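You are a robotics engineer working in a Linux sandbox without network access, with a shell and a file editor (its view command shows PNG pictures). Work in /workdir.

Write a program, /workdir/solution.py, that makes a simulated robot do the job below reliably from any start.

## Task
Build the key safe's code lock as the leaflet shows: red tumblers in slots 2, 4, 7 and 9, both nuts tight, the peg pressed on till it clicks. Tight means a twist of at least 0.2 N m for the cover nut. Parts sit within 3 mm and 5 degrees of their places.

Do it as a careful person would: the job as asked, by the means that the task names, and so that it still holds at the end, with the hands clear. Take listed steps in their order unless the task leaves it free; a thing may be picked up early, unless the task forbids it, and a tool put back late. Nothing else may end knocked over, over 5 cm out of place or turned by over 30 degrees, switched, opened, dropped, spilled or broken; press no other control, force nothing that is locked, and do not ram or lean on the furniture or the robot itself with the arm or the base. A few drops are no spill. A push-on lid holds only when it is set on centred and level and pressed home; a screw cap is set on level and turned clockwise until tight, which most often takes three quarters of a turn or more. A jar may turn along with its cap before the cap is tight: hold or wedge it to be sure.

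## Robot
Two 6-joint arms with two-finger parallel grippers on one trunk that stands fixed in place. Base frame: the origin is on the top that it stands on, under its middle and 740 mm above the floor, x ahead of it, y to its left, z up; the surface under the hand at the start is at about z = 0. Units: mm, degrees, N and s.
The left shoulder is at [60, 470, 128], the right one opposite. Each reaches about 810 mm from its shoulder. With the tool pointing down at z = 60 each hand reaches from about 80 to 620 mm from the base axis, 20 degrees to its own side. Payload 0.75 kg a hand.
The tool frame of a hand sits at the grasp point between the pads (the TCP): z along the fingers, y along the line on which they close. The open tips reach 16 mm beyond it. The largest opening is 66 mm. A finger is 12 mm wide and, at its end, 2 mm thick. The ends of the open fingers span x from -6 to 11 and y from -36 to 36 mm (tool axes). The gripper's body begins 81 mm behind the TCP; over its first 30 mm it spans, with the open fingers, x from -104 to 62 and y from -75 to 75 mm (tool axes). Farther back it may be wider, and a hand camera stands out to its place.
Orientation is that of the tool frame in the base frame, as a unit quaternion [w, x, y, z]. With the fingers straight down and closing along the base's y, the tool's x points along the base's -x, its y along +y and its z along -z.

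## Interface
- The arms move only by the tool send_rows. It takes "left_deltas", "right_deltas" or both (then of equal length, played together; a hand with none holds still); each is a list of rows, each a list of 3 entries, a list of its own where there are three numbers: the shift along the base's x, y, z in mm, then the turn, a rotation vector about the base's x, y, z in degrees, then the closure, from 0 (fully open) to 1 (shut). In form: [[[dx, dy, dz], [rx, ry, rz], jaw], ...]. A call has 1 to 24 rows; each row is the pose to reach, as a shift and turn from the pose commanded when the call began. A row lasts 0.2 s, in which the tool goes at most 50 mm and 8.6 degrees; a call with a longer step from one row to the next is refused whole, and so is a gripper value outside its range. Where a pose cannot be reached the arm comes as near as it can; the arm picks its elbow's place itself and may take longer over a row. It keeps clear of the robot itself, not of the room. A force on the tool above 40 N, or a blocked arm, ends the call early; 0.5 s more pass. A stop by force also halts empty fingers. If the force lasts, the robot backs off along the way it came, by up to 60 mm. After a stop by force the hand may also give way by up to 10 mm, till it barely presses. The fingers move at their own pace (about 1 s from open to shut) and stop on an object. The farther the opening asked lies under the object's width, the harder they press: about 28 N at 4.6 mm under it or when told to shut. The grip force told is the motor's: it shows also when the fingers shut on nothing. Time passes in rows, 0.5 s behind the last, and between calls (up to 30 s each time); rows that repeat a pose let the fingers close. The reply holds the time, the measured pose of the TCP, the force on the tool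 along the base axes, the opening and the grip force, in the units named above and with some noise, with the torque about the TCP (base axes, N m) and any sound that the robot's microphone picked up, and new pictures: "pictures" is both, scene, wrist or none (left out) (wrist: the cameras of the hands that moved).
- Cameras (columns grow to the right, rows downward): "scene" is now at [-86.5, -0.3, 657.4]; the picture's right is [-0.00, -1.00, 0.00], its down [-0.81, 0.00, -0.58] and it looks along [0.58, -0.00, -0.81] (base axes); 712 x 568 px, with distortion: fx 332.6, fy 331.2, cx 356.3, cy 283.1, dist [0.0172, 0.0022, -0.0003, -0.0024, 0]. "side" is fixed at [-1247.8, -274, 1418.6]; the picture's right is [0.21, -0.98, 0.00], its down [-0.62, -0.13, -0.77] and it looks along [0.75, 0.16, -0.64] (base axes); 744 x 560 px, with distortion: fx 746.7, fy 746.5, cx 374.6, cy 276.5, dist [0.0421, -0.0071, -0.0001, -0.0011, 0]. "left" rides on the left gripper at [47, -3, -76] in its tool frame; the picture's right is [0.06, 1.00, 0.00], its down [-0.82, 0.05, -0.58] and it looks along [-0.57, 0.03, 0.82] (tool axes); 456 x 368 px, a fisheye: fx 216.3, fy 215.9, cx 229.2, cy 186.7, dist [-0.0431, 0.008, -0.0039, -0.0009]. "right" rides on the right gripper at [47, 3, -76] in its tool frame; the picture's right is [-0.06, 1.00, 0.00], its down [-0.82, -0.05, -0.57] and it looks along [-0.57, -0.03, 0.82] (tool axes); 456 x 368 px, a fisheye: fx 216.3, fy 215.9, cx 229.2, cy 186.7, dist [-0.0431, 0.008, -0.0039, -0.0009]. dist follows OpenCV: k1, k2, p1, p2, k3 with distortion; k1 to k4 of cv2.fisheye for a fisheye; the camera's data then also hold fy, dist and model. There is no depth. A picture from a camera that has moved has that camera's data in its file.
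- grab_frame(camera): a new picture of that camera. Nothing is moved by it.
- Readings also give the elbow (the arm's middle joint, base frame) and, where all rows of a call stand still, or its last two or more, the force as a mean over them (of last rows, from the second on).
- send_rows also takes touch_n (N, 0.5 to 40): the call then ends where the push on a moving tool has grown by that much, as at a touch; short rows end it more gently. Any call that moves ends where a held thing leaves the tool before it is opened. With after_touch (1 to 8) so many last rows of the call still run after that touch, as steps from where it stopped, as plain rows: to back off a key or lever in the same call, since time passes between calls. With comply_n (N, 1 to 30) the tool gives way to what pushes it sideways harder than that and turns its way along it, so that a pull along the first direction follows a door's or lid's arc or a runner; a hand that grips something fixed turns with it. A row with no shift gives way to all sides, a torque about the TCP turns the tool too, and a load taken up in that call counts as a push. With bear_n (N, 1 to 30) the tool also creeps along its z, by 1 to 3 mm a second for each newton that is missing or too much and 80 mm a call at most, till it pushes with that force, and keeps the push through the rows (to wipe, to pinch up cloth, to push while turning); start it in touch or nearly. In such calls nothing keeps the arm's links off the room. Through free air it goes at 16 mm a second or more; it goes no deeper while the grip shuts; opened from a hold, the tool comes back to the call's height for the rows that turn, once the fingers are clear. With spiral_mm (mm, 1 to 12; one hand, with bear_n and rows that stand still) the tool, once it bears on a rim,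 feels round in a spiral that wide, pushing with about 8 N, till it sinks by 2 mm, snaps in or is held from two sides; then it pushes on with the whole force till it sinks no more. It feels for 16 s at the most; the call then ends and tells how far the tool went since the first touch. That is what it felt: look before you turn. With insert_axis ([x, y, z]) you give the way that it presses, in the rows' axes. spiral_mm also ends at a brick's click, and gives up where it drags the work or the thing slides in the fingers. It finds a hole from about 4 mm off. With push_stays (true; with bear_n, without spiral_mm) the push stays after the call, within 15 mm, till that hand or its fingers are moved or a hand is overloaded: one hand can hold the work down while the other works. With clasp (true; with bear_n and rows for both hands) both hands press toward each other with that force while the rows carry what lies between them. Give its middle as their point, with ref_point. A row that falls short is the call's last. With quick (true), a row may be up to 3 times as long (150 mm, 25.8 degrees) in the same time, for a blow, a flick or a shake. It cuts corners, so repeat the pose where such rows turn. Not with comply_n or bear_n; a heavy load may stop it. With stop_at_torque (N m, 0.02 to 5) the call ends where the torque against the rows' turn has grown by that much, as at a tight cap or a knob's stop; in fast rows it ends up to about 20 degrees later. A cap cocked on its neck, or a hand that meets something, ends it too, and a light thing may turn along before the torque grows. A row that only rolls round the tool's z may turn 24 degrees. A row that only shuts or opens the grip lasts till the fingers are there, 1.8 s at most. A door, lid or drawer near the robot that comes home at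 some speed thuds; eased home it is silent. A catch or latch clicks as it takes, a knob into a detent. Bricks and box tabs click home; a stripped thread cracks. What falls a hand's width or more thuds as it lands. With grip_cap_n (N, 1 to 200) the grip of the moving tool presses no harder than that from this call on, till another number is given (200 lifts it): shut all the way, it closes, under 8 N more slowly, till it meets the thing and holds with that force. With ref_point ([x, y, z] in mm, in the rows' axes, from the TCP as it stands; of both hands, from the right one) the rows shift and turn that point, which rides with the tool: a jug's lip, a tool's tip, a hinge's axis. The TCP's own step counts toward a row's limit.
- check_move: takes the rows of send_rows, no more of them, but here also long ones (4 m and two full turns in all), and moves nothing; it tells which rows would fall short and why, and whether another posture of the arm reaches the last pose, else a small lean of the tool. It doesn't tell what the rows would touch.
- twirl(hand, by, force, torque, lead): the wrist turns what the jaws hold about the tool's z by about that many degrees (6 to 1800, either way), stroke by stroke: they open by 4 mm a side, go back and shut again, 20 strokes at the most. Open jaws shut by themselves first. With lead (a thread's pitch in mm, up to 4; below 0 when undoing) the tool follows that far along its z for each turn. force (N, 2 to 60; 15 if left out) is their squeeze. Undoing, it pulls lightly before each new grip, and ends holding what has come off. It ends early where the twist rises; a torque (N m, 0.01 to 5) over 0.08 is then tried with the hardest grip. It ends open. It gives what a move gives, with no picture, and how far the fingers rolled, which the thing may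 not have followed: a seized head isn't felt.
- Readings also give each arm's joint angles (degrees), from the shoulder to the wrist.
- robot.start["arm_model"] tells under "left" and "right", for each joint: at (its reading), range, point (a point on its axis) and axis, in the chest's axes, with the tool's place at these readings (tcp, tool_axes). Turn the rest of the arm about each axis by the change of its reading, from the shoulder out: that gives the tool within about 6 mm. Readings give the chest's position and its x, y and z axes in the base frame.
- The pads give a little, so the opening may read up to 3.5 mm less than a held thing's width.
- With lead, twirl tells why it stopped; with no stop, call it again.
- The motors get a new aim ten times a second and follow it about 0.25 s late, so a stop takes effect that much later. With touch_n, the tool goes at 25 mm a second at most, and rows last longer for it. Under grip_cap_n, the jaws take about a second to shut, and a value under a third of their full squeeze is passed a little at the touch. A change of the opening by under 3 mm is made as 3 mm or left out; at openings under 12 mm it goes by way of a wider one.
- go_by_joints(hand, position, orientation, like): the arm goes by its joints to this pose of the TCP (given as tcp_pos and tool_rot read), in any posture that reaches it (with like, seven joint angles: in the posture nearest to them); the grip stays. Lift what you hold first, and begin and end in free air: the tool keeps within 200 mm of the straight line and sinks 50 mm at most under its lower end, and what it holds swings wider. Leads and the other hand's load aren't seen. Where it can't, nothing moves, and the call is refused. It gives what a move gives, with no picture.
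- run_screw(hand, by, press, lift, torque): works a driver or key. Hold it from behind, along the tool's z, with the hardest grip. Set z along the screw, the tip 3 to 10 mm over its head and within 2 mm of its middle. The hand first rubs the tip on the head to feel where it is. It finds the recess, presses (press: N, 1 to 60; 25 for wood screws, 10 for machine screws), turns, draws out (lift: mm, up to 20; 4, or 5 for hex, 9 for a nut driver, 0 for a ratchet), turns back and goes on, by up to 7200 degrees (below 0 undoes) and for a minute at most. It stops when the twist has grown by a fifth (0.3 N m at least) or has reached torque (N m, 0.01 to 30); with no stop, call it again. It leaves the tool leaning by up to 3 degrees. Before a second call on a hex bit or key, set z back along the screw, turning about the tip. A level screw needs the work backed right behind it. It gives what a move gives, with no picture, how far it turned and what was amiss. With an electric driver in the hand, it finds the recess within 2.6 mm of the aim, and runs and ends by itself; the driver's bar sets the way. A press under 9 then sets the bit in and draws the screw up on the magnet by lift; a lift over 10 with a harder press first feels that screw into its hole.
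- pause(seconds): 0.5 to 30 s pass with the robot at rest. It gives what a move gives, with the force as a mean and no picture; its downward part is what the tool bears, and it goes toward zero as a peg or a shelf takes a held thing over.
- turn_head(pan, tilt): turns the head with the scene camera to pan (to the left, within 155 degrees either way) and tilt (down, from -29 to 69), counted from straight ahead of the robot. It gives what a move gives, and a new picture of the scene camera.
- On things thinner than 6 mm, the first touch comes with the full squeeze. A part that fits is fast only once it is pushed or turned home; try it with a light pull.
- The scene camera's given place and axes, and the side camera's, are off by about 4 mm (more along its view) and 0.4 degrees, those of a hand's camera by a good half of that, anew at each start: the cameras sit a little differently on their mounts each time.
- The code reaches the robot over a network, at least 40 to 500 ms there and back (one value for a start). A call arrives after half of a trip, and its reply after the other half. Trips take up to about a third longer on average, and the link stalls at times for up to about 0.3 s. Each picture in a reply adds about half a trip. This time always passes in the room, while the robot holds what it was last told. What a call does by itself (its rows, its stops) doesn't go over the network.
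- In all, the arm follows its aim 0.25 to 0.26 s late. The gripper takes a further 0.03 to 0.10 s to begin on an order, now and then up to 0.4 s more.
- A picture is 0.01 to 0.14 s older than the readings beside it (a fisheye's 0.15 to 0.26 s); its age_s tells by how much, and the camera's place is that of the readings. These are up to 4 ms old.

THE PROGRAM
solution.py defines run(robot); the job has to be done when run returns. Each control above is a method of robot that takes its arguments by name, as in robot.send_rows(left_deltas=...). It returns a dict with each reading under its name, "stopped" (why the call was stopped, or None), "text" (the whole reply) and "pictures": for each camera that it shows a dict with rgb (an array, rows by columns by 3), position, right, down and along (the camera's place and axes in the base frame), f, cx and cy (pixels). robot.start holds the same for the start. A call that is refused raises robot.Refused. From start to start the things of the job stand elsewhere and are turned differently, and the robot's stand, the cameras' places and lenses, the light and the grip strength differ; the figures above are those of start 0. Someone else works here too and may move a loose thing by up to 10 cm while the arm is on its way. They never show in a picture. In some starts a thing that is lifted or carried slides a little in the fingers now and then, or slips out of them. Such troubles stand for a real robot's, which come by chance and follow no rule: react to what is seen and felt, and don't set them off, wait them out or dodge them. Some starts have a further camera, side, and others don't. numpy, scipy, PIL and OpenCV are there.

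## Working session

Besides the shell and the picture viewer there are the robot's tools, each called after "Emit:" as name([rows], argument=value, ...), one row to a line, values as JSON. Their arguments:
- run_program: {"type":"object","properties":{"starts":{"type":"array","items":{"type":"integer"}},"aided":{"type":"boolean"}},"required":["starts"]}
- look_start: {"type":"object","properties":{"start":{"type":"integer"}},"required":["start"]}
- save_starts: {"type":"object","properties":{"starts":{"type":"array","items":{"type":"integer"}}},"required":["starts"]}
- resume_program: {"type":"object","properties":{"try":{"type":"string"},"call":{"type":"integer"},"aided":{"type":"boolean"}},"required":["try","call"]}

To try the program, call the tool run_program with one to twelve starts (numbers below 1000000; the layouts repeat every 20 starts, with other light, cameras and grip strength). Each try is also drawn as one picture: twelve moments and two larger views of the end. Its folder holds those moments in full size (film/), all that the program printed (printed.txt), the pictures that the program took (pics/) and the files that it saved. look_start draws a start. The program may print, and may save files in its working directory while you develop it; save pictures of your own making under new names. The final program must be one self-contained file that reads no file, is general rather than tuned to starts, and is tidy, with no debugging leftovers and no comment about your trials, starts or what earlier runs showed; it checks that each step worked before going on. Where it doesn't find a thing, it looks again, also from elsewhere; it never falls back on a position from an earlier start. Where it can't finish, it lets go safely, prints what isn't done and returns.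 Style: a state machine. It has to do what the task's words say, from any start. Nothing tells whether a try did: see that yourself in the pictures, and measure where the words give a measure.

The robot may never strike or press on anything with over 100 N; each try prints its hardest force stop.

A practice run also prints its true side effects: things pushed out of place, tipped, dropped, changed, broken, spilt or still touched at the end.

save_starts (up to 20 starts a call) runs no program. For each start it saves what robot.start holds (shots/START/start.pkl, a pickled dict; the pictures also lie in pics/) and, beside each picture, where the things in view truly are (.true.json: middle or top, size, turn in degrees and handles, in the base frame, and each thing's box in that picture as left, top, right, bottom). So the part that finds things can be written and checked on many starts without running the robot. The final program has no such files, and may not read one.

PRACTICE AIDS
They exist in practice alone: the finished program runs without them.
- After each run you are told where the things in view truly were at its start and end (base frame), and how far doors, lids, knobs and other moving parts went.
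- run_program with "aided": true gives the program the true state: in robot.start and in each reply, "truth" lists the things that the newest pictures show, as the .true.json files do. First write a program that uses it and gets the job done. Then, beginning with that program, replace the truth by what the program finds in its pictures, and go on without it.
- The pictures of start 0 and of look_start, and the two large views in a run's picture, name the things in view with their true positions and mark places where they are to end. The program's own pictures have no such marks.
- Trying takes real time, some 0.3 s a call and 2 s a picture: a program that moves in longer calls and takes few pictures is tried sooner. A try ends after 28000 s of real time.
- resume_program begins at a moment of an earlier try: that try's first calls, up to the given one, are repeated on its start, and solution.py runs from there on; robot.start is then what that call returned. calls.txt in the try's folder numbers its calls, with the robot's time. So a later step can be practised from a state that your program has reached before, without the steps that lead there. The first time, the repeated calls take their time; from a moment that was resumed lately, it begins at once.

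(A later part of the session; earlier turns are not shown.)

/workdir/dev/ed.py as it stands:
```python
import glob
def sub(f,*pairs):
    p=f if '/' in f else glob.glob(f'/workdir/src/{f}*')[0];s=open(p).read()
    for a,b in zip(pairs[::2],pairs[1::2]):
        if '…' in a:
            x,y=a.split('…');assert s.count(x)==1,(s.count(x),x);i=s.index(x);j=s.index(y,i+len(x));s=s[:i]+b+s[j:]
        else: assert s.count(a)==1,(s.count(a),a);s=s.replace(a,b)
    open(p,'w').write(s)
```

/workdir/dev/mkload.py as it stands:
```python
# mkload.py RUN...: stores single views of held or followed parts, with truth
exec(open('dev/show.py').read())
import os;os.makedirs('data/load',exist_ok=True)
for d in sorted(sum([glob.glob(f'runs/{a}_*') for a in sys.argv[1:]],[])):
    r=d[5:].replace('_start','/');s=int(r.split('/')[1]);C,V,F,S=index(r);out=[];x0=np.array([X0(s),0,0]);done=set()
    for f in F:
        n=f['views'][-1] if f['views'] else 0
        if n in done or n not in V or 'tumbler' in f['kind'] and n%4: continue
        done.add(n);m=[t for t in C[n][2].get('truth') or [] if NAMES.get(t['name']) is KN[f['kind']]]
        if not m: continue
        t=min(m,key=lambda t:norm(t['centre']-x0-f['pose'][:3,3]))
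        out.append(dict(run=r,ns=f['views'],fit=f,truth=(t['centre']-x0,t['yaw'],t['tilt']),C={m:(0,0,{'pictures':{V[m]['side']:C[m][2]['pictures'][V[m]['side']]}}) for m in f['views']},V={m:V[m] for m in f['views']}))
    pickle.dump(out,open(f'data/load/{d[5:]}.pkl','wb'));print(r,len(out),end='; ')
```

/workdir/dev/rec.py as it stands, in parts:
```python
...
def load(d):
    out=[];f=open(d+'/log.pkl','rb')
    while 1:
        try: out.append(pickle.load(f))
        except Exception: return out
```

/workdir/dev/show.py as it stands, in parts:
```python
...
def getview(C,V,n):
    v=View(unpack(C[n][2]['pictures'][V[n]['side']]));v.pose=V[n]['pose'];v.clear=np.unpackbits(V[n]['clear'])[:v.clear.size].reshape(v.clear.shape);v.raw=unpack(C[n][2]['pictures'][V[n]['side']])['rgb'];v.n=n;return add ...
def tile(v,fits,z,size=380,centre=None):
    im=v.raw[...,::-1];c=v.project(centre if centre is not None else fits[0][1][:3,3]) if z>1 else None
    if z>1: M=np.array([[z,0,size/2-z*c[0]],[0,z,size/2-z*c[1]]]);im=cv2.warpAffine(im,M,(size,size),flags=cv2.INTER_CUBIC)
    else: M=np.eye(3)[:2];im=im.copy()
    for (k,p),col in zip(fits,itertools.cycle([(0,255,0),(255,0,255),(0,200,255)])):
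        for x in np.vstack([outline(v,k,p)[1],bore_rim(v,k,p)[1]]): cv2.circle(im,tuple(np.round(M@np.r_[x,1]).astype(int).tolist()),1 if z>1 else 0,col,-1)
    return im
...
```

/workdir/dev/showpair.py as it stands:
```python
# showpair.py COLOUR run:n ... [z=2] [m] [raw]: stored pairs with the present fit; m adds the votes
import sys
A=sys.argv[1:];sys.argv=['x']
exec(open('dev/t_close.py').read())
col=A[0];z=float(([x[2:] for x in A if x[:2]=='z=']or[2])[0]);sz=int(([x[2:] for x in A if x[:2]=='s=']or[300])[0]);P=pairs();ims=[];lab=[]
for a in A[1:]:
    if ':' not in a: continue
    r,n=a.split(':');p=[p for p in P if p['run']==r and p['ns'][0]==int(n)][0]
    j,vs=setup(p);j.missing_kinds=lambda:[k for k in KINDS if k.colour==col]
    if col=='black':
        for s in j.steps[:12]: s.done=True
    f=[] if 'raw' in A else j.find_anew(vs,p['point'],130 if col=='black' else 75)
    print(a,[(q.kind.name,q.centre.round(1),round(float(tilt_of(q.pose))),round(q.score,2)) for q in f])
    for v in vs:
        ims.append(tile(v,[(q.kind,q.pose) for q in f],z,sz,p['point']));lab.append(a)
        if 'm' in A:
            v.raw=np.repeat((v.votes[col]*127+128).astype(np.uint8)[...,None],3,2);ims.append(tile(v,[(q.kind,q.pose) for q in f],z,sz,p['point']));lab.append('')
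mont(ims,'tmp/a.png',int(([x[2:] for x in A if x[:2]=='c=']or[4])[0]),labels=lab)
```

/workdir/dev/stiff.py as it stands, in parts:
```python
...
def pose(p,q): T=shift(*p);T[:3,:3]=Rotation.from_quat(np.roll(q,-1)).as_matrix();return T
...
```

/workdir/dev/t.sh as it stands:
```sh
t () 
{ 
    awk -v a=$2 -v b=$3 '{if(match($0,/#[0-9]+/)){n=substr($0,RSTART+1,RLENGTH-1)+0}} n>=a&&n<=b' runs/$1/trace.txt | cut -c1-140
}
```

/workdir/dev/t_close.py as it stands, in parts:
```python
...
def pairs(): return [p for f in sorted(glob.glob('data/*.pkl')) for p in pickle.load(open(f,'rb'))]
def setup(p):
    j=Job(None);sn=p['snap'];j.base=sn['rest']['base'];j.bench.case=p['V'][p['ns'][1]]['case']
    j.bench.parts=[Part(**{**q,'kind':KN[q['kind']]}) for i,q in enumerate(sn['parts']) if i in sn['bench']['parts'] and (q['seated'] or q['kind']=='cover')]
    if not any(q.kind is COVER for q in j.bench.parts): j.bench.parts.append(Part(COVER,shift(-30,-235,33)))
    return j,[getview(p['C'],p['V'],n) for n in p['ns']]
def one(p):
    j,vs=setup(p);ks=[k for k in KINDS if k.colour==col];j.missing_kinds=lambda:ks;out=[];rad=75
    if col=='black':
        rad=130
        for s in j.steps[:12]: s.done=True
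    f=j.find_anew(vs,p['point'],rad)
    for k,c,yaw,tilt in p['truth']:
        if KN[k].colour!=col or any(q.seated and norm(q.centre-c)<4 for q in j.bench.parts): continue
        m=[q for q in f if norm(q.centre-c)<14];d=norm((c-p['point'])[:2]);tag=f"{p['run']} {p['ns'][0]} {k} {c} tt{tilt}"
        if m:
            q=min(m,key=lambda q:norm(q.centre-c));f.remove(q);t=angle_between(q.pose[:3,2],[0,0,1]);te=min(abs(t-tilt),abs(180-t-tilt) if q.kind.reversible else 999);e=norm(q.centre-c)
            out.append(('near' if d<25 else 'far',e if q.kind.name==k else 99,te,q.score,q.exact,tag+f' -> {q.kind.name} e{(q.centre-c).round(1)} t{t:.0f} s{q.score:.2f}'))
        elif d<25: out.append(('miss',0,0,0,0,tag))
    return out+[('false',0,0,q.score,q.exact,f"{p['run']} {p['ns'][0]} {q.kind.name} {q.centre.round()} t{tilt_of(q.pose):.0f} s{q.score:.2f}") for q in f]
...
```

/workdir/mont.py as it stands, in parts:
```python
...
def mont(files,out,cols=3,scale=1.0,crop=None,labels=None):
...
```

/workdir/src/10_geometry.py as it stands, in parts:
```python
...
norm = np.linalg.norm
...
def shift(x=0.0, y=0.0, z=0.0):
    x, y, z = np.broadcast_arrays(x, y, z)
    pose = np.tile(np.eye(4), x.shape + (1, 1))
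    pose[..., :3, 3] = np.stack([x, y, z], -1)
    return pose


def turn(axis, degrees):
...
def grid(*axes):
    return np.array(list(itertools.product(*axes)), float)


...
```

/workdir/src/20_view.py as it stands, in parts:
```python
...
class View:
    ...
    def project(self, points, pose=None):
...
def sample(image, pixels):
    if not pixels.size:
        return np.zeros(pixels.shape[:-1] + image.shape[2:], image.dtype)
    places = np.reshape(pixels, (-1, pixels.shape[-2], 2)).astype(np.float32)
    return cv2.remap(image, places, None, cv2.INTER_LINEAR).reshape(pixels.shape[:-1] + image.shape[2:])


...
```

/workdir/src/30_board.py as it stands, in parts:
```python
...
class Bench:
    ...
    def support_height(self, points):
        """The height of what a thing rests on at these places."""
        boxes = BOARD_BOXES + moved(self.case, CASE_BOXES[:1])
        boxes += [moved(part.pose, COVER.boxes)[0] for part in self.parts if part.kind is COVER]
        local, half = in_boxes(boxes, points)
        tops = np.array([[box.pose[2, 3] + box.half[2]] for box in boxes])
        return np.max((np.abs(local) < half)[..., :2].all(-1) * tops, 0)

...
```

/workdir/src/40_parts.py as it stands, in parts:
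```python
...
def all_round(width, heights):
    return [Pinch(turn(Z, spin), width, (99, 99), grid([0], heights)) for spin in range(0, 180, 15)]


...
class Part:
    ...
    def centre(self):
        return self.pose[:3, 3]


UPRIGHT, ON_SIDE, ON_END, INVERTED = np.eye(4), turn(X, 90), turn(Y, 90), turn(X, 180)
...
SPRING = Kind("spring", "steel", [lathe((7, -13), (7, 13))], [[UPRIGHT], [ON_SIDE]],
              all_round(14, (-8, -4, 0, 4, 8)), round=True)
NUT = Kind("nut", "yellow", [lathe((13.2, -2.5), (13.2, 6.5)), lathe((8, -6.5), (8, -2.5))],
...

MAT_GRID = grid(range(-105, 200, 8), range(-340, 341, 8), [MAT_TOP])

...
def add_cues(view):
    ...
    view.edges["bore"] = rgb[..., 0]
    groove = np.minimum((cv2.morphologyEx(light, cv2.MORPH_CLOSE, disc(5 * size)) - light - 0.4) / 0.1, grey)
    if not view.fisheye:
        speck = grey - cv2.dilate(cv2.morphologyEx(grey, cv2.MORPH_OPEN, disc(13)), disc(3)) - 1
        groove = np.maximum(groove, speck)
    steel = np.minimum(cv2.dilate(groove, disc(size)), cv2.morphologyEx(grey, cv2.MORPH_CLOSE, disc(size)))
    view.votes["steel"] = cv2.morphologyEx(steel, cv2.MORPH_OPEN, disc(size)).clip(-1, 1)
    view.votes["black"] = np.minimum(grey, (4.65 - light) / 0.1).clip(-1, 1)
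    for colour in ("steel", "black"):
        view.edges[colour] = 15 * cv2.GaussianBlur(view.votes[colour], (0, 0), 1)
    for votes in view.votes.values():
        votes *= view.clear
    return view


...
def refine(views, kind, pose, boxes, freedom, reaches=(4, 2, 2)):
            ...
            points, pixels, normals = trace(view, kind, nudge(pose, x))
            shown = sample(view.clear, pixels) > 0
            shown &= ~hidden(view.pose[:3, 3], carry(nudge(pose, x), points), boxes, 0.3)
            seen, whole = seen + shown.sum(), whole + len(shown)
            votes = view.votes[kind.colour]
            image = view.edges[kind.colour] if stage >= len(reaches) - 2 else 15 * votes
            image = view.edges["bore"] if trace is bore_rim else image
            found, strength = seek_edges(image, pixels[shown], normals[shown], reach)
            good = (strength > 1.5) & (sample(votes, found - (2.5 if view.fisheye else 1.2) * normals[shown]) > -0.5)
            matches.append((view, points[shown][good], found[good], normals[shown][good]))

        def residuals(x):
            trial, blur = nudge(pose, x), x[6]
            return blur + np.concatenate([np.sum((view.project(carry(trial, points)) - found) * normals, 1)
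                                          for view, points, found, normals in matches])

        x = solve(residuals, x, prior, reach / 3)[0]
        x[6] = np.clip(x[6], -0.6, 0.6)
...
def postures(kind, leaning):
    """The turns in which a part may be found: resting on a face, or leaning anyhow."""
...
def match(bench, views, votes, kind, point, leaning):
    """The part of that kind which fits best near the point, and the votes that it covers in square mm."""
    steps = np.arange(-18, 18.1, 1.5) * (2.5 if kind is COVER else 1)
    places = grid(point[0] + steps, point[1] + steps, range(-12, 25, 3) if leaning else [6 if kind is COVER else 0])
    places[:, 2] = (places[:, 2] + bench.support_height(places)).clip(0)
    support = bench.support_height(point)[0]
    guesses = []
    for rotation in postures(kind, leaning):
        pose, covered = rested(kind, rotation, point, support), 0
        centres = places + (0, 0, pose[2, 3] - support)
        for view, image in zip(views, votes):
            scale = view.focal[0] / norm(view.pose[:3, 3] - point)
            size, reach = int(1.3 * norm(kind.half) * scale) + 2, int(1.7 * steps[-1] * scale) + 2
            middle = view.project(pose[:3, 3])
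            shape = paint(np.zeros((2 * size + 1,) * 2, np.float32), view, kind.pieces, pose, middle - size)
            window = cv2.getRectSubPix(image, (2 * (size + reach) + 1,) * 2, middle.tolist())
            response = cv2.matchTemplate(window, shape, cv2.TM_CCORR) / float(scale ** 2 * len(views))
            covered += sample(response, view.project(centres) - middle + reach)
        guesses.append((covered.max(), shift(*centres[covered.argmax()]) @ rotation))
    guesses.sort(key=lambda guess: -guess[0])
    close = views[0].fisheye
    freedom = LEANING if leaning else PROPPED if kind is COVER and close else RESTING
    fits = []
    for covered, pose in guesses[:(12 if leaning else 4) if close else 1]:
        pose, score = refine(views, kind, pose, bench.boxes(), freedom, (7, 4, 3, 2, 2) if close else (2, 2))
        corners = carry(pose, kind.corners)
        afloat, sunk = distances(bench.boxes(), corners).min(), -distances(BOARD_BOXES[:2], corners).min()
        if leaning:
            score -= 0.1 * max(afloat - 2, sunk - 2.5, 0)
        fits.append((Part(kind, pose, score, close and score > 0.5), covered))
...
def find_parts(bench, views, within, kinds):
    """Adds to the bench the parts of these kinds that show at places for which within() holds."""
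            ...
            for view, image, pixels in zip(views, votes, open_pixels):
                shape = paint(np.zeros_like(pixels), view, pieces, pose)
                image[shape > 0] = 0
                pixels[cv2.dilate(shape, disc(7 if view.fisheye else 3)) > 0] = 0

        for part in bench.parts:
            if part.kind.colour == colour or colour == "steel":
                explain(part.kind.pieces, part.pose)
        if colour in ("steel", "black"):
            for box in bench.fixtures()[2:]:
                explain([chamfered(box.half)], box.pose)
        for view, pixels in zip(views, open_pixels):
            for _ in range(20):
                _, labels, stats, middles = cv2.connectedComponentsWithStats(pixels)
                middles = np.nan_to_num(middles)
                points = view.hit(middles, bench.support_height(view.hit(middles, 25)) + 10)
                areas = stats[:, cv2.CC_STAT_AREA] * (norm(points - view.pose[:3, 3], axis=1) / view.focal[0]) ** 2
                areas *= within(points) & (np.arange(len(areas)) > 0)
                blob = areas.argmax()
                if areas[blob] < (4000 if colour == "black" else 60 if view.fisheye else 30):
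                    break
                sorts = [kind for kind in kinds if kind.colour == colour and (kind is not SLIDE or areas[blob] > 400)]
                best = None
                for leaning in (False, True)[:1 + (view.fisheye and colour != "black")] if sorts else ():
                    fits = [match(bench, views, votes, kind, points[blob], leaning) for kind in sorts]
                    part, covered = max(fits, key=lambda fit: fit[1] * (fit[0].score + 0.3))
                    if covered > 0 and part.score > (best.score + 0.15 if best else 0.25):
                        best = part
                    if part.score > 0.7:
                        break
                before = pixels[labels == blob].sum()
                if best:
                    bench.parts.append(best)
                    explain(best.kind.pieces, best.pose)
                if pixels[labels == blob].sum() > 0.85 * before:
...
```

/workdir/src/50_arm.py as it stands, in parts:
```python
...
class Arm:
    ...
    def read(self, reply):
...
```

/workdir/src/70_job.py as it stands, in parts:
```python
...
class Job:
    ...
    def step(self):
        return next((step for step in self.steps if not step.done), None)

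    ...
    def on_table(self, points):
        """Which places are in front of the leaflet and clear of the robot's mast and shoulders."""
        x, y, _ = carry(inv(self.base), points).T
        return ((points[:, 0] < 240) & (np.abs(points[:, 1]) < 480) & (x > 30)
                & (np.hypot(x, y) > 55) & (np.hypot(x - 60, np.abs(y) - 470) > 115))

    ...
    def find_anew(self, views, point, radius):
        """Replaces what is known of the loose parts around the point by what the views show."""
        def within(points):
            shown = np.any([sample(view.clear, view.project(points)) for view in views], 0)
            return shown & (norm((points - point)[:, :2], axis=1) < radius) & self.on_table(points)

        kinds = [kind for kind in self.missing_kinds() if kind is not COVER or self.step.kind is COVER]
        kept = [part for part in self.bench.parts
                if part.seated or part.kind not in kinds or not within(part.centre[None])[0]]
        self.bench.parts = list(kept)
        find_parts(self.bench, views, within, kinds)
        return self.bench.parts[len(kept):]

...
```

View /workdir/tmp/a.png

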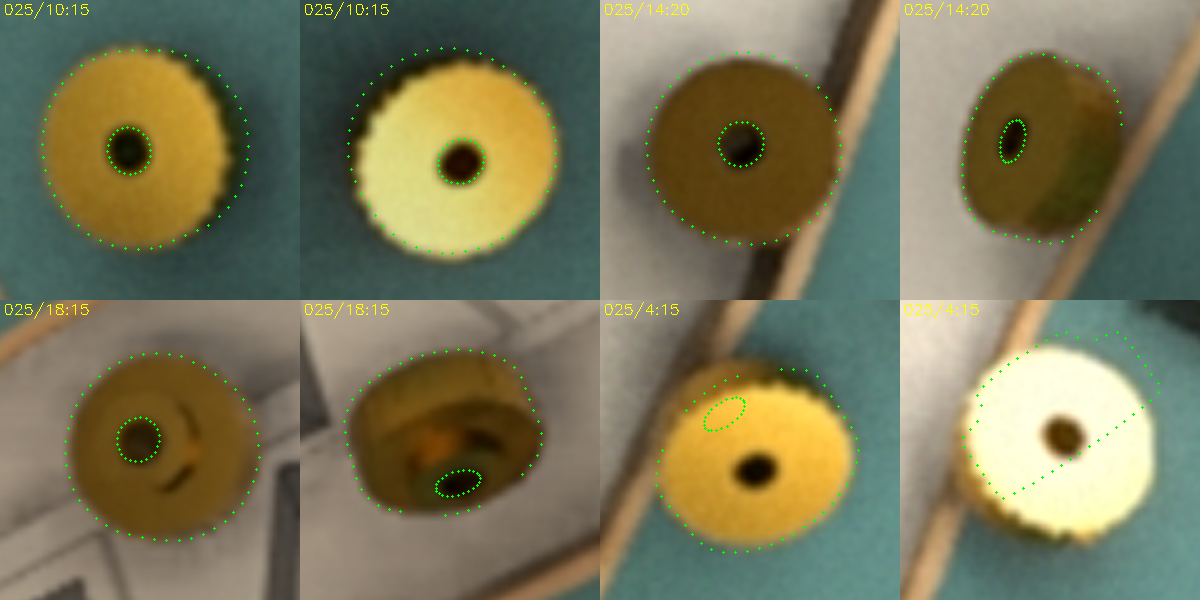

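```bash
cd /workdir && python dev/showpair.py steel 024/3:34 025/17:8 028/33:26 028/39:78 028/39:131 028/39:94 028/39:111 025/4:10 028/33:11 025/7:11 028/39:46 025/18:8 z=3.2 s=210 c=6 raw >/dev/null
```

```text
(no output)
```

View /workdir/tmp/a.png

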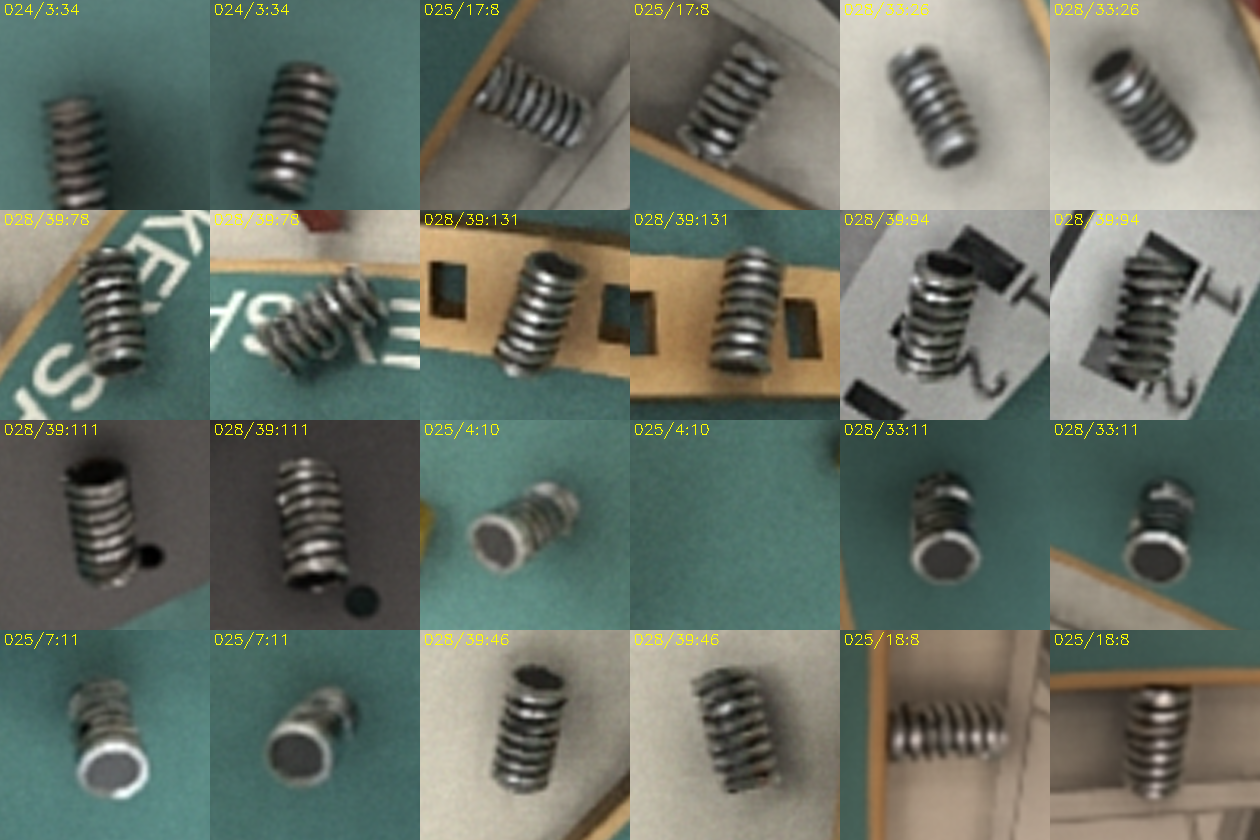

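```bash
cd /workdir && cat > tmp/coil.py <<'EOF'
import sys
A=sys.argv[1:];sys.argv=['x']
exec(open('dev/t_close.py').read())
def coil_pattern(offsets, to_eye):
    """How the coils show at these offsets from the spring's middle, in its frame: weight times phase."""
    flat=to_eye[:2]@to_eye[:2]
    nearest=offsets-to_eye*(offsets[:,:2]@to_eye[:2]/flat)[:,None]
    depth=np.sqrt(np.maximum(RAD**2-np.sum(nearest[:,:2]**2,1),0))
    x,y,z=(nearest+to_eye*depth[:,None]/np.sqrt(flat)).T
    return (depth/RAD)**PW*(LEN-np.abs(z)).clip(0,1)*np.exp(1j*(2*np.pi*z/PITCH-HAND*np.arctan2(y,x)))
def find_coils(bench,views,point,radius,within,yaws=range(0,180,10)):
    steps=0.8*np.arange(-int(radius/0.8)-25,int(radius/0.8)+26);n=len(steps)
    points=point+np.stack(np.meshgrid(steps,steps,[0],indexing='ij'),-1).reshape(-1,3)
    points[:,2]=bench.support_height(points if radius>10 else point)+7
    offsets=0.8*grid(range(-25,26),range(-25,26),[0]);turns=turn(Z,yaws)@ON_SIDE;scores=np.zeros((len(turns),n,n))
    for view in views:
        pixels=view.project(points).reshape(n,n,2)
        light=sample(np.log(view.rgb[...,1]+20),pixels)
        light=(light-cv2.GaussianBlur(light,(0,0),HP))*sample(view.clear,pixels)
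        for score,rotation in zip(scores,turns):
            wave=coil_pattern(offsets@rotation[:3,:3],(view.pose[:3,3]-point)@rotation[:3,:3]).reshape(51,51)
            wave/=np.abs(wave).sum()
            score+=np.hypot(cv2.filter2D(light,-1,wave.real),cv2.filter2D(light,-1,wave.imag))/np.sqrt(cv2.filter2D(light**2,-1,np.abs(wave))/2+EPS**2)/len(views)
    scores=scores.reshape(len(turns),-1)*(within(points)&(norm((points-point)[:,:2],axis=1)<radius))
    i,j=np.unravel_index(scores.argmax(),scores.shape)
    return Part(SPRING,shift(*points[j])@turns[i],scores[i,j])
def one(a):
    i,par=a;globals().update(par);p=P[i];j,vs=setup(p);t=[t for t in p['truth'] if t[0]=='spring' and t[3]>45 and norm((t[1]-p['point'])[:2])<70]
    q=find_coils(j.bench,vs,p['point']+(20,-15,0),75,j.on_table);s0=q.score;q=find_coils(j.bench,vs,q.centre,8,j.on_table,range(0,180,5))
    if not t: return (0,s0,q.score,0,0,0,p['run'],p['ns'][0],q.centre)
    e=(q.centre-t[0][1])@q.pose[:3,:3];return (1,s0,q.score,e[0],e[2],e[1],p['run'],p['ns'][0],q.centre)
P=pairs();lying=[i for i,p in enumerate(P) if any(t[0]=='spring' and t[3]>45 and norm((t[1]-p['point'])[:2])<30 for t in p['truth'])]
base=dict(PITCH=4.0,HAND=1,RAD=6.5,LEN=13,PW=1,HP=2.0,EPS=0.015);pool=mp.Pool(2)
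for d in eval(A[0]):
    R=pool.map(one,[(i,{**base,**d}) for i in (lying if len(A)<2 else range(len(P)))]);a=np.array([r[1:6] for r in R if r[0]])
    print(d,len(a),'s0',np.percentile(a[:,0],[0,10,50]),'s',np.percentile(a[:,1],[0,10,50]),'across',np.percentile(abs(a[:,2]),[50,90,100]),'along',np.percentile(abs(a[:,3]),[50,90,100]))
    if len(A)>1:
        for r in sorted([r for r in R if not r[0]],key=lambda r:-r[2])[:6]+sorted([r for r in R if r[0]],key=lambda r:r[2])[:5]: print(np.array(r[:6]),*r[6:])
EOF
time python tmp/coil.py "[dict(PITCH=p,HAND=h) for p in (3.5,3.7,3.9,4.1,4.3) for h in (1,-1)]"
```

```text
{'PITCH': 3.5, 'HAND': 1} 33 s0 [0.28 0.39 0.54] s [0.31 0.43 0.59] across [0.44 1.05 1.4] along [1.46 3.04 4.54]
{'PITCH': 3.5, 'HAND': -1} 33 s0 [0.28 0.38 0.5] s [0.29 0.42 0.55] across [0.42 1.08 1.78] along [1.58 2.58 3.96]
{'PITCH': 3.7, 'HAND': 1} 33 s0 [0.34 0.43 0.55] s [0.34 0.47 0.57] across [0.38 0.91 2] along [0.75 2.37 2.81]
{'PITCH': 3.7, 'HAND': -1} 33 s0 [0.32 0.38 0.5] s [0.33 0.43 0.54] across [0.46 1.23 1.77] along [1.6 2.75 4.08]
{'PITCH': 3.9, 'HAND': 1} 33 s0 [0.26 0.35 0.45] s [0.22 0.38 0.46] across [0.48 2.6 47.76] along [3.61 10.94 32.18]
{'PITCH': 3.9, 'HAND': -1} 33 s0 [0.28 0.33 0.42] s [0.2 0.36 0.43] across [0.66 2.42 44] along [4.8 11.71 37.6]
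{'PITCH': 4.1, 'HAND': 1} 33 s0 [0.27 0.32 0.37] s [0.22 0.32 0.39] across [0.95 11.6 47.76] along [12.32 19.77 46.25]
{'PITCH': 4.1, 'HAND': -1} 33 s0 [0.27 0.31 0.36] s [0.21 0.3 0.38] across [1.13 4.05 44] along [11.81 14.71 37.71]
{'PITCH': 4.3, 'HAND': 1} 33 s0 [0.27 0.3 0.36] s [0.16 0.3 0.36] across [1.24 15.13 34.51] along [14.17 32.16 45.88]
{'PITCH': 4.3, 'HAND': -1} 33 s0 [0.27 0.3 0.35] s [0.25 0.29 0.35] across [1.34 8.68 65.93] along [13.75 27.19 48.38]
real	1m19.876s
user	2m24.906s
sys	0m1.355s
```

```bash
cd /workdir && sed -i 's/PITCH=4.0/PITCH=3.6/' tmp/coil.py; time python tmp/coil.py "[{},dict(PW=2),dict(PW=4),dict(HP=1.2),dict(LEN=12),dict(RAD=6),dict(PW=3,HP=1.2,RAD=6,EPS=0.01),dict(PW=3,HP=1.2,RAD=6.5,EPS=0.02)]"; python tmp/coil.py "[dict(PW=3,HP=1.2,RAD=6,EPS=0.015)]" all
```

```text
{} 33 s0 [0.34 0.41 0.58] s [0.36 0.47 0.61] across [0.4 1 1.4] along [0.8 2.27 3]
{'PW': 2} 33 s0 [0.37 0.44 0.61] s [0.38 0.5 0.64] across [0.4 0.99 1.78] along [0.8 2.22 2.7]
{'PW': 4} 33 s0 [0.39 0.48 0.64] s [0.41 0.53 0.66] across [0.38 1.27 1.78] along [0.8 2.49 2.7]
{'HP': 1.2} 33 s0 [0.41 0.5 0.64] s [0.43 0.57 0.67] across [0.4 1 1.33] along [0.8 1.93 3]
{'LEN': 12} 33 s0 [0.36 0.44 0.6] s [0.36 0.5 0.62] across [0.44 1 1.85] along [0.66 1.57 3.48]
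{'RAD': 6} 33 s0 [0.35 0.43 0.59] s [0.37 0.48 0.63] across [0.5 1 1.4] along [0.8 2.22 3]
{'PW': 3, 'HP': 1.2, 'RAD': 6, 'EPS': 0.01} 33 s0 [0.45 0.58 0.7] s [0.49 0.61 0.74] across [0.38 1 1.39] along [0.8 2.15 2.7]
{'PW': 3, 'HP': 1.2, 'RAD': 6.5, 'EPS': 0.02} 33 s0 [0.43 0.54 0.68] s [0.46 0.59 0.71] across [0.38 1 1.06] along [0.65 2.15 2.7]
{'PW': 3, 'HP': 1.2, 'RAD': 6, 'EPS': 0.015} 34 s0 [0.44 0.54 0.69] s [0.48 0.61 0.72] across [0.39 1 1.39] along [0.8 2.12 2.7]
[0 0.71 0.82 0 0 0] 025/4 13 [122.6 -83.8 19]
[0 0.32 0.36 0 0 0] 028/39 13 [239.6 -137.6 7]
[0 0.3 0.35 0 0 0] 027/39 11 [239.6 -138.4 7]
[0 0.31 0.35 0 0 0] 023/0 26 [229.83 -146.52 7]
[0 0.36 0.33 0 0 0] 024/0 143 [6.28 80.39 44]
[0 0.35 0.33 0 0 0] 027/30 8 [27.6 27.8 44]
[1 0.44 0.48 0.39 2.23 -1] 028/33 79 [29.6 35.6 44]
[1 0.49 0.52 -0.49 -0.34 0] 028/33 45 [120 -380.6 7]
[1 0.51 0.55 -0.33 -0.83 0] 028/33 26 [-142.4 151.8 7]
[1 0.57 0.6 0.16 0.11 -0] 028/33 43 [120 -379.8 7]
[1 0.57 0.61 0.27 0.78 -0] 025/18 11 [219.8 59.2 7]
real	1m3.470s
user	1m54.452s
sys	0m1.545s
```

```bash
cd /workdir && cat > tmp/e.py <<'EOF'
exec(open('dev/ed.py').read())
sub('40','all_round(14, (-8, -4, 0, 4, 8)), round=True)','all_round(14, (-8, -4, 0, 4, 8)), round=True, bore=5.2)',
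'''            good = (strength > 1.5) & (sample(votes, found - (2.5 if view.fisheye else 1.2) * normals[shown]) > -0.5)
''','''            inside = sample(votes, found - (2.5 if view.fisheye else 1.2) * normals[shown])
            good = (strength > 1.5) & ((inside > -0.5) | (trace is bore_rim))
''')
EOF
python tmp/e.py; python dev/mkload.py 028 >/dev/null; python dev/t_true.py steel;  cat > tmp/v.py <<'EOF'
import sys
sys.argv=['x']
exec(open('dev/t_close.py').read())
L=[p for f in sorted(glob.glob('data/load/*.pkl')) for p in pickle.load(open(f,'rb'))];ims=[];lab=[]
W=[p for p in L if p['fit']['kind']=='spring' and p['fit']['who']=='watch_load'];print(len(W))
for p in W[::max(1,len(W)//12)][:12]+[p for p in L if p['fit']['kind']=='spring' and p['fit']['who']=='check'][:6]:
    c,yaw,tilt=p['truth']
    for n in p['ns']: ims.append(tile(getview(p['C'],p['V'],n),[(SPRING,p['fit']['guess'])],2.5 if len(p['ns'])==1 else 4,210));lab.append(f"{p['run']} {n} t{tilt}")
mont(ims,'tmp/a.png',6,labels=lab)
EOF
python tmp/v.py
```

```text
check spring             n  6 s [0.69 0.71 0.75] mean [0 0 0.3] err [0.8 1 1] tilt [0.9 1.1 1.2] ('023/2', 90)
follow_part spring       n 28 s [0.22 0.5 0.72] mean [-19.7 58.8 -1] err [0.6 174 579.8] tilt [0.9 24.2 72] ('024/3', 68)
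pair spring              n 54 s [0.44 0.74 0.8] mean [0.3 0 -0.5] err [0.7 1.4 2.1] tilt [1.8 4.3 6.8] ('028/33', 11)
watch_load spring        n 18 s [0.68 0.73 0.82] mean [0.9 0.2 -1.5] err [3.1 7.1 10.6] tilt [3.4 11.5 21.8] ('023/1', 102)
18
```

View /workdir/tmp/a.png

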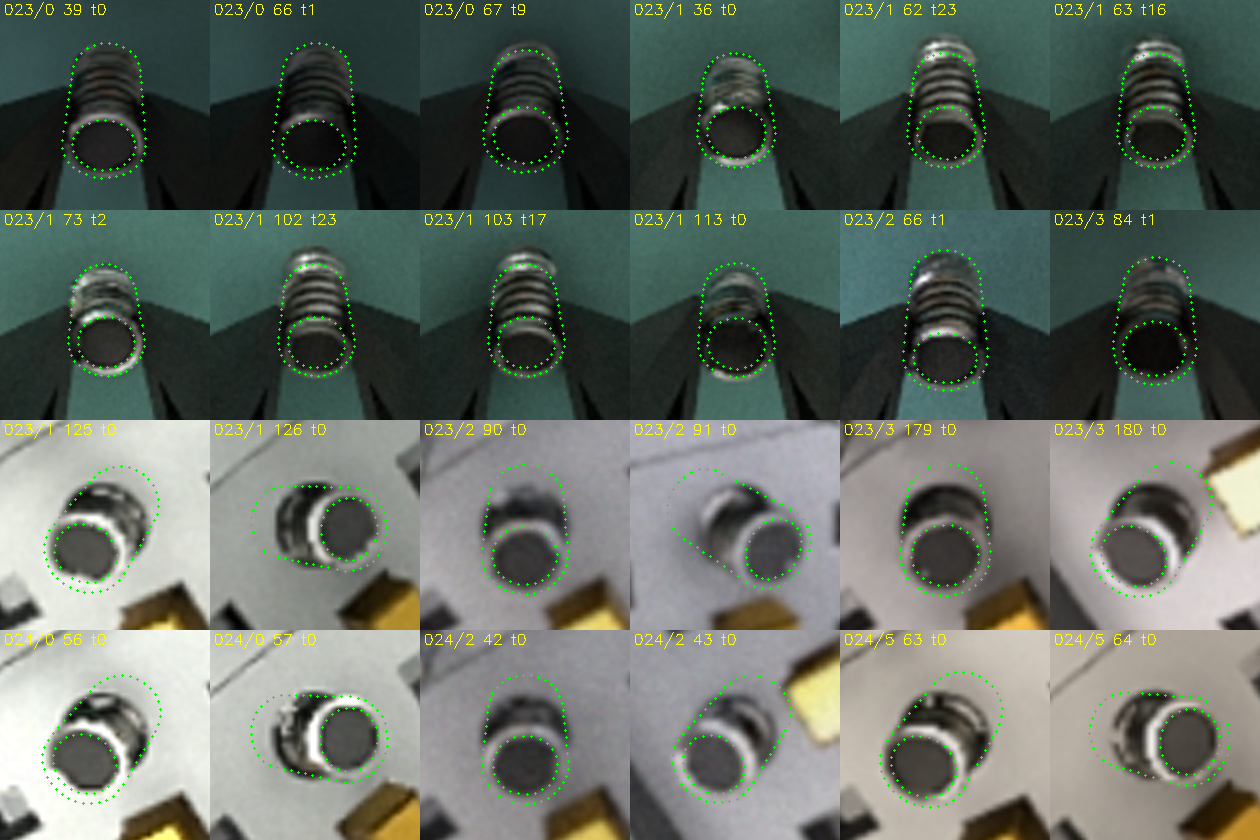

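```bash
cd /workdir && cat >> src/40_parts.py <<'EOF'


COIL_PITCH, COIL_RADIUS, COILS_SEEN = 3.6, 6.2, 0.43


def coil_wave(places, to_eye):
    """The stripes of the coils as a complex wave, as they show through these places of the spring's frame."""
    to_eye = to_eye / norm(to_eye[:2])
    nearest = places - np.outer(places[:, :2] @ to_eye[:2], to_eye)
    depth = np.sqrt(np.maximum(COIL_RADIUS ** 2 - np.sum(nearest[:, :2] ** 2, 1), 0))
    x, y, z = (nearest + np.outer(depth, to_eye)).T
    weight = depth ** 3 * (SPRING.half[2] - np.abs(z)).clip(0, 1)
    return weight / weight.sum() * np.exp(1j * (2 * np.pi * z / COIL_PITCH - np.arctan2(y, x)))


def find_coils(bench, views, point, radius, pitch=0.8):
    """Seeks the spring lying on its side, which shows by its stripes on any ground. Gives pose and score."""
    steps, window = (pitch * np.arange(-count, count + 1) for count in (int(radius / pitch) + 25, 25))
    places, offsets = point + grid(steps, steps, [0]), grid(window, window, [0])
    places[:, 2] = bench.support_height(places if radius > 10 else point) + SPRING.half[0]
    turns = turn(Z, np.arange(0, 180, 10 if radius > 10 else 4)) @ ON_SIDE
    scores = np.zeros((len(turns), len(places)))
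    for view in views:
        pixels = view.project(places).reshape(len(steps), -1, 2)
        light = sample(np.log(view.rgb[..., 1] + 20), pixels)
        light = (light - cv2.GaussianBlur(light, (0, 0), 1.2)) * sample(view.clear, pixels)
        for score, rotation in zip(scores, turns[:, :3, :3]):
            wave = coil_wave(offsets @ rotation, (view.pose[:3, 3] - point) @ rotation).reshape(len(window), -1)
            stripes = np.hypot(cv2.filter2D(light, -1, wave.real), cv2.filter2D(light, -1, wave.imag))
            score += (stripes / np.sqrt(cv2.filter2D(light ** 2, -1, np.abs(wave)) / 2 + 2e-4)).ravel() / len(views)
    scores[:, norm((places - point)[:, :2], axis=1) > radius] = 0
    i, j = np.unravel_index(scores.argmax(), scores.shape)
    return find_coils(bench, views, places[j], 8) if radius > 10 else (shift(*places[j]) @ turns[i], scores[i, j])
EOF
cat > tmp/e.py <<'EOF'
exec(open('dev/ed.py').read())
sub('40','''    for rotation in postures(kind, leaning):
''','''    for rotation in [UPRIGHT] if kind is SPRING and close else postures(kind, leaning):
''','''    close = views[0].fisheye
''','','''    support = bench.support_height(point)[0]
''','''    support, close = bench.support_height(point)[0], views[0].fisheye
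''','''(view.fisheye and colour != "black")]''','''(view.fisheye and colour not in GREYS)]''',
'''    for colour in ("steel", "black"):''','''    for colour in GREYS:''','''        if colour in ("steel", "black"):''','''        if colour in GREYS:''',
'''MAT_GRID = ''','''GREYS = ("steel", "black")
MAT_GRID = ''',
'''if covered > 0 and part.score >''','''if covered > 0 and within(part.centre[None]) and part.score >''')
sub('70','''        find_parts(self.bench, views, within, kinds)
        return''','''        if self.step.kind is SPRING:
            pose, score = find_coils(self.bench, views, point, radius)
            if score > COILS_SEEN and self.on_table(pose[None, :3, 3]):
                self.bench.parts.append(Part(SPRING, pose, 1.0, exact=True))
        find_parts(self.bench, views, within, kinds)
        return''','points[:, 0] < 240','points[:, 0] < 237')
sub('dev/t_close.py',"    if col=='black':","    if col=='steel': j.steps[0].done=True\n    if col=='black':")
sub('dev/showpair.py',"    if col=='black':","    if col=='steel': j.steps[0].done=True\n    if col=='black':")
EOF
python tmp/e.py; for c in steel red blue black; do python dev/t_close.py $c; done; python dev/t_true.py black
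```

```text
210 pairs 57 s; near 86 bad 13 err [0.52 1.97] score [0.73 0.82] miss 1 false 8 false exact 0
  near 025/17 8 spring [218 10 7] tt90 -> spring e[1.6 0.8 0] t90 s1.00
  near 028/33 13 spring [174 -2 25] tt0 -> spring e[0.4 2 0.1] t0 s0.63
  near 028/33 28 spring [-142 151 7] tt90 -> spring e[-1.2 2.2 0] t90 s1.00
  near 028/33 77 spring [28 34 45] tt90 -> spring e[1.6 0.6 -1] t90 s1.00
  near 028/33 79 spring [28 34 45] tt90 -> spring e[0.8 2.2 -1] t90 s1.00
  near 028/33 94 spring [-30 -170 31] tt90 -> spring e[0.8 2.4 -2] t90 s1.00
  near 028/33 96 spring [-30 -170 31] tt90 -> spring e[0.8 -1.6 -2] t90 s1.00
  near 028/33 110 spring [101 381 7] tt90 -> spring e[-1.8 -0.2 0] t90 s1.00
  near 028/33 112 spring [101 381 7] tt90 -> spring e[3 0.6 0] t90 s1.00
  near 028/39 48 spring [-140 151 7] tt90 -> spring e[0.8 -1.8 0] t90 s1.00
  near 028/39 96 spring [27 36 45] tt90 -> spring e[0.2 -1.4 -1] t90 s1.00
  near 028/39 111 spring [-29 -170 31] tt90 -> spring e[-1 -1.6 -2] t90 s1.00
  near 028/39 113 spring [-29 -170 31] tt90 -> spring e[-1 0 -2] t90 s1.00
  miss 025/4 10 spring [153 -178 25] tt0
43 pairs 7 s; near 43 bad 2 err [0.3 0.57] score [0.69 0.9] miss 0 false 0 false exact 0
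  near 023/3 241 red tumbler [148 380 4] tt90 -> red tumbler e[-0.6 -0.1 2.7] t90 s0.64
  near 025/17 19 red tumbler [35 371 4] tt90 -> red tumbler e[-0.3 -0.4 2.7] t90 s0.68
39 pairs 4 s; near 39 bad 2 err [0.35 0.77] score [0.74 0.86] miss 0 false 0 false exact 0
  near 024/3 48 blue tumbler [-133 218 4] tt90 -> blue tumbler e[0.1 -0.3 3.1] t90 s0.69
  near 025/6 12 blue tumbler [38 369 4] tt90 -> blue tumbler e[-0.9 0 2.5] t90 s0.74
3 pairs 1 s; near 3 bad 2 err [2.83 3.64] score [0.8 0.81] miss 0 false 0 false exact 0
  near 024/0 317 cover [-30 -235 33] tt0 -> cover e[0.2 -2.5 -1.2] t0 s0.79
  near 024/5 300 cover [-30 -235 33] tt0 -> cover e[0.2 -3.6 -1.3] t0 s0.81
check cover              n  3 s [0.71 0.71 0.71] mean [0.1 -0.1 -2.2] err [2.3 2.5 2.5] tilt [0.4 0.4 0.4] ('024/0', 337)
follow_part cover        n  8 s [0.79 0.81 0.96] mean [-0.4 -1 0.1] err [1 1.8 2.1] tilt [0.4 1.2 1.3] ('024/5', 302)
pair cover               n  3 s [0.77 0.77 0.78] mean [0.2 -1.6 -1.1] err [2.3 3.1 3.3] tilt [0.3 0.3 0.4] ('024/5', 300)
watch_load cover         n 17 s [0.46 0.58 0.67] mean [-3.8 -0.3 1.8] err [5.6 7.3 8.5] tilt [3.5 5.2 5.9] ('024/2', 294)
```

```bash
cd /workdir && python dev/showpair.py red 023/3:241 025/17:19 z=5 s=300 c=4 >/dev/null; cp tmp/a.png tmp/b.png; python dev/showpair.py black 024/0:317 024/5:300 z=1.01 s=300 c=4 m; python -c "
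import cv2,numpy as np
cv2.imwrite('tmp/a.png',np.vstack([cv2.imread('tmp/b.png'),cv2.imread('tmp/a.png')]))"
```

```text
024/0:317 [('cover', array([-29.8, -237.5, 31.8]), 0, np.float64(0.79))]
024/5:300 [('cover', array([-29.8, -238.6, 31.7]), 0, np.float64(0.81))]
```

View /workdir/tmp/a.png

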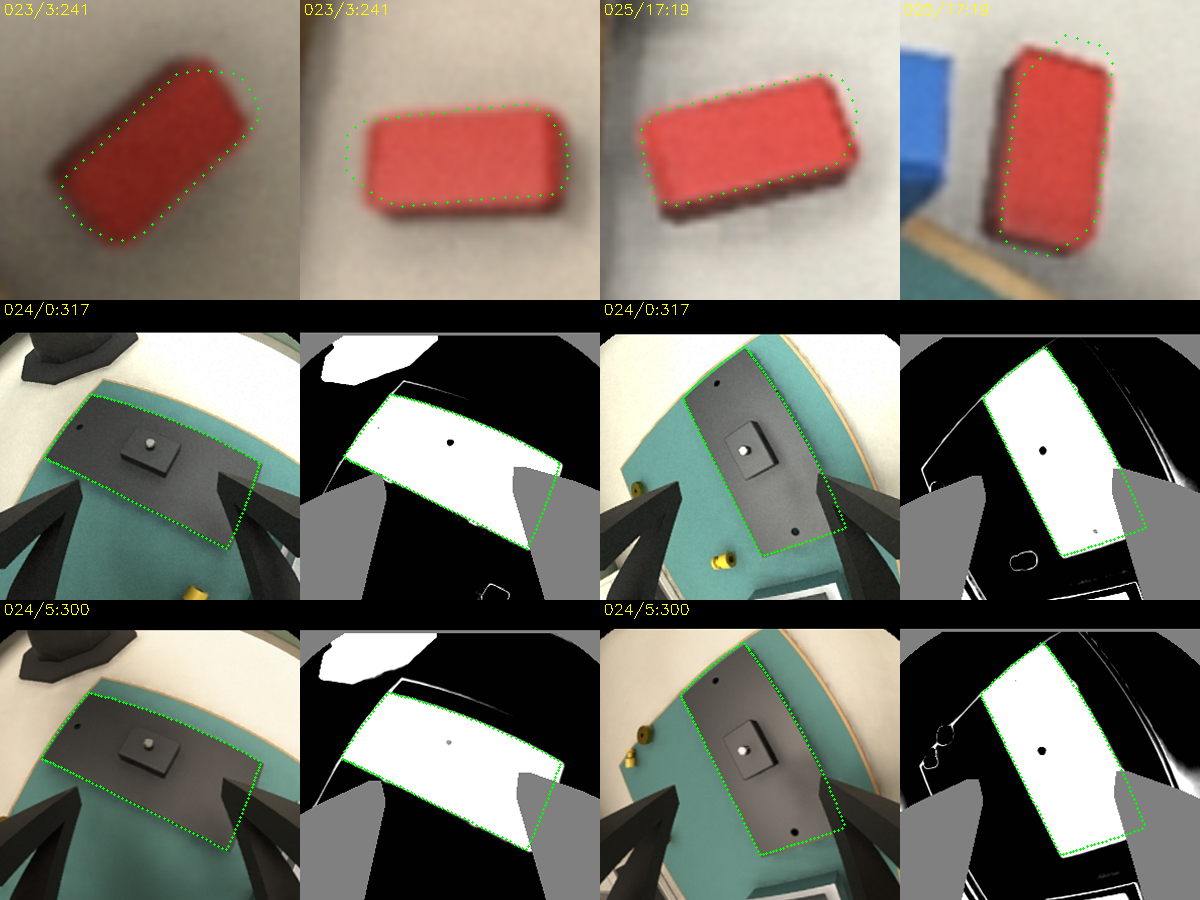

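```bash
cd /workdir && . dev/t.sh; t 024_start5 299 324 | cut -c1-125; cat > tmp/v.py <<'EOF'
import sys
sys.argv=['x']
exec(open('dev/t_close.py').read())
L=[p for f in sorted(glob.glob('data/load/*.pkl')) for p in pickle.load(open(f,'rb'))];ims=[];lab=[]
W=[p for p in L if 'tumbler' in p['fit']['kind'] and p['fit']['who']!='check' and p['truth'][2]>45];print(len(W),[(p['run'],p['ns'],p['truth'][2]) for p in L if 'tumbler' in p['fit']['kind'] and p['truth'][2]>135])
for p in W[:6]: ims.append(tile(getview(p['C'],p['V'],p['ns'][0]),[],3.2,300,p['truth'][0]))
for p in [p for p in pairs() if any('tumbler' in t[0] and t[3]>45 and norm(t[1]-p['point'])<15 for t in p['truth'])][::2][:12-len(ims)]:
    ims.append(tile(getview(p['C'],p['V'],p['ns'][1]),[],6,300,p['point']))
mont(ims,'tmp/a.png',4)
EOF
python tmp/v.py
```

```text
CHOOSE #299 t659 [cover] 
INSPECT #299 t659 [cover] cover [-30.2 -234.4 31]
  found #301 cover [-29.8 -238.6 31.7] t0 s0.81 err[0.2 -3.6 -1.3] tt0
PLAN #301 t666 [cover] 
PICK #301 t666 [cover] right w44 o58 c0.2 tilt 0/0 seat pad[0 0 -2.5]
  follow_part #302 d[-0.2 1.5 1.7 0.1 1.1 0] s0.82 err[0 -2.1 0.3] tt0
  reg #303 NONE
  follow_part #303 d[-0.3 1.8 -0.2 0 -1.3 0] s0.97 err[-0.3 -0.3 0.1] tt0
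  reg #305 NONE
  follow_part #305 d[-0.6 -0.5 -0.6 -0.2 -0.2 0] s0.97 err[-0.9 -0.7 -0.5] tt0
  load #307 h[1 0 -0.8 -0.2 -0.4 -0.1] s0.96/0.96 o43.3 seat[-31.1 -237.9 -2.8] err[-0.8 0 0.2] tt0
SEAT #307 t679 [cover] 
  load #308 h[1.1 0 -0.6 0.1 -0.5 -0.2] s0.64/0.65 o43.3 seat[-1.1 -1.4 37.7] err[-0.8 -0.5 -0.3] tt0
  load #309 h[1.1 0 -0.6 0.1 -0.4 -0.3] s0.60/0.65 o43.3 seat[-1.2 -0.7 25.6] err[-0.9 0.2 -0.4] tt0
  load #310 h[1 0 -0.6 0.2 -0.3 -0.2] s0.60/0.64 o43.3 seat[-0.6 0.5 22.2] err[-0.3 0.4 0.2] tt0
  lower - [0.1 0.6 18.1] F[3.8, 8.5, -1.5]
  load #312 h[1.3 -0.1 -0.7 0.1 -0.5 -0.4] s0.58/0.68 o43.3 seat[-1.6 -1 17.7] err[-0.2 -0.1 -0.3] tt0
  lower + [-0.7 0.8 14.6] F[0.0, 1.2, 0.8]
  lower + [-0.7 0.5 1.5] F[0.6, 1.0, 1.9]
  load #318 h[1.6 -0.1 -0.7 0.1 -0.8 -0.6] s0.55/0.66 o43.3 seat[-1 0.5 1.3] err[-0.7 -0.7 0.3] tt0
CHECK #320 t698 [cover] 
  check #323 d[-0.1 1 -1.8 0 -0.2 -0.4] s0.86 err[0.2 -0.2 -1.8] tt0
SURVEY #323 t708 [left nut] 
11 [('023/1', [152], 178), ('023/3', [272], 180), ('023/3', [276], 180)]
```

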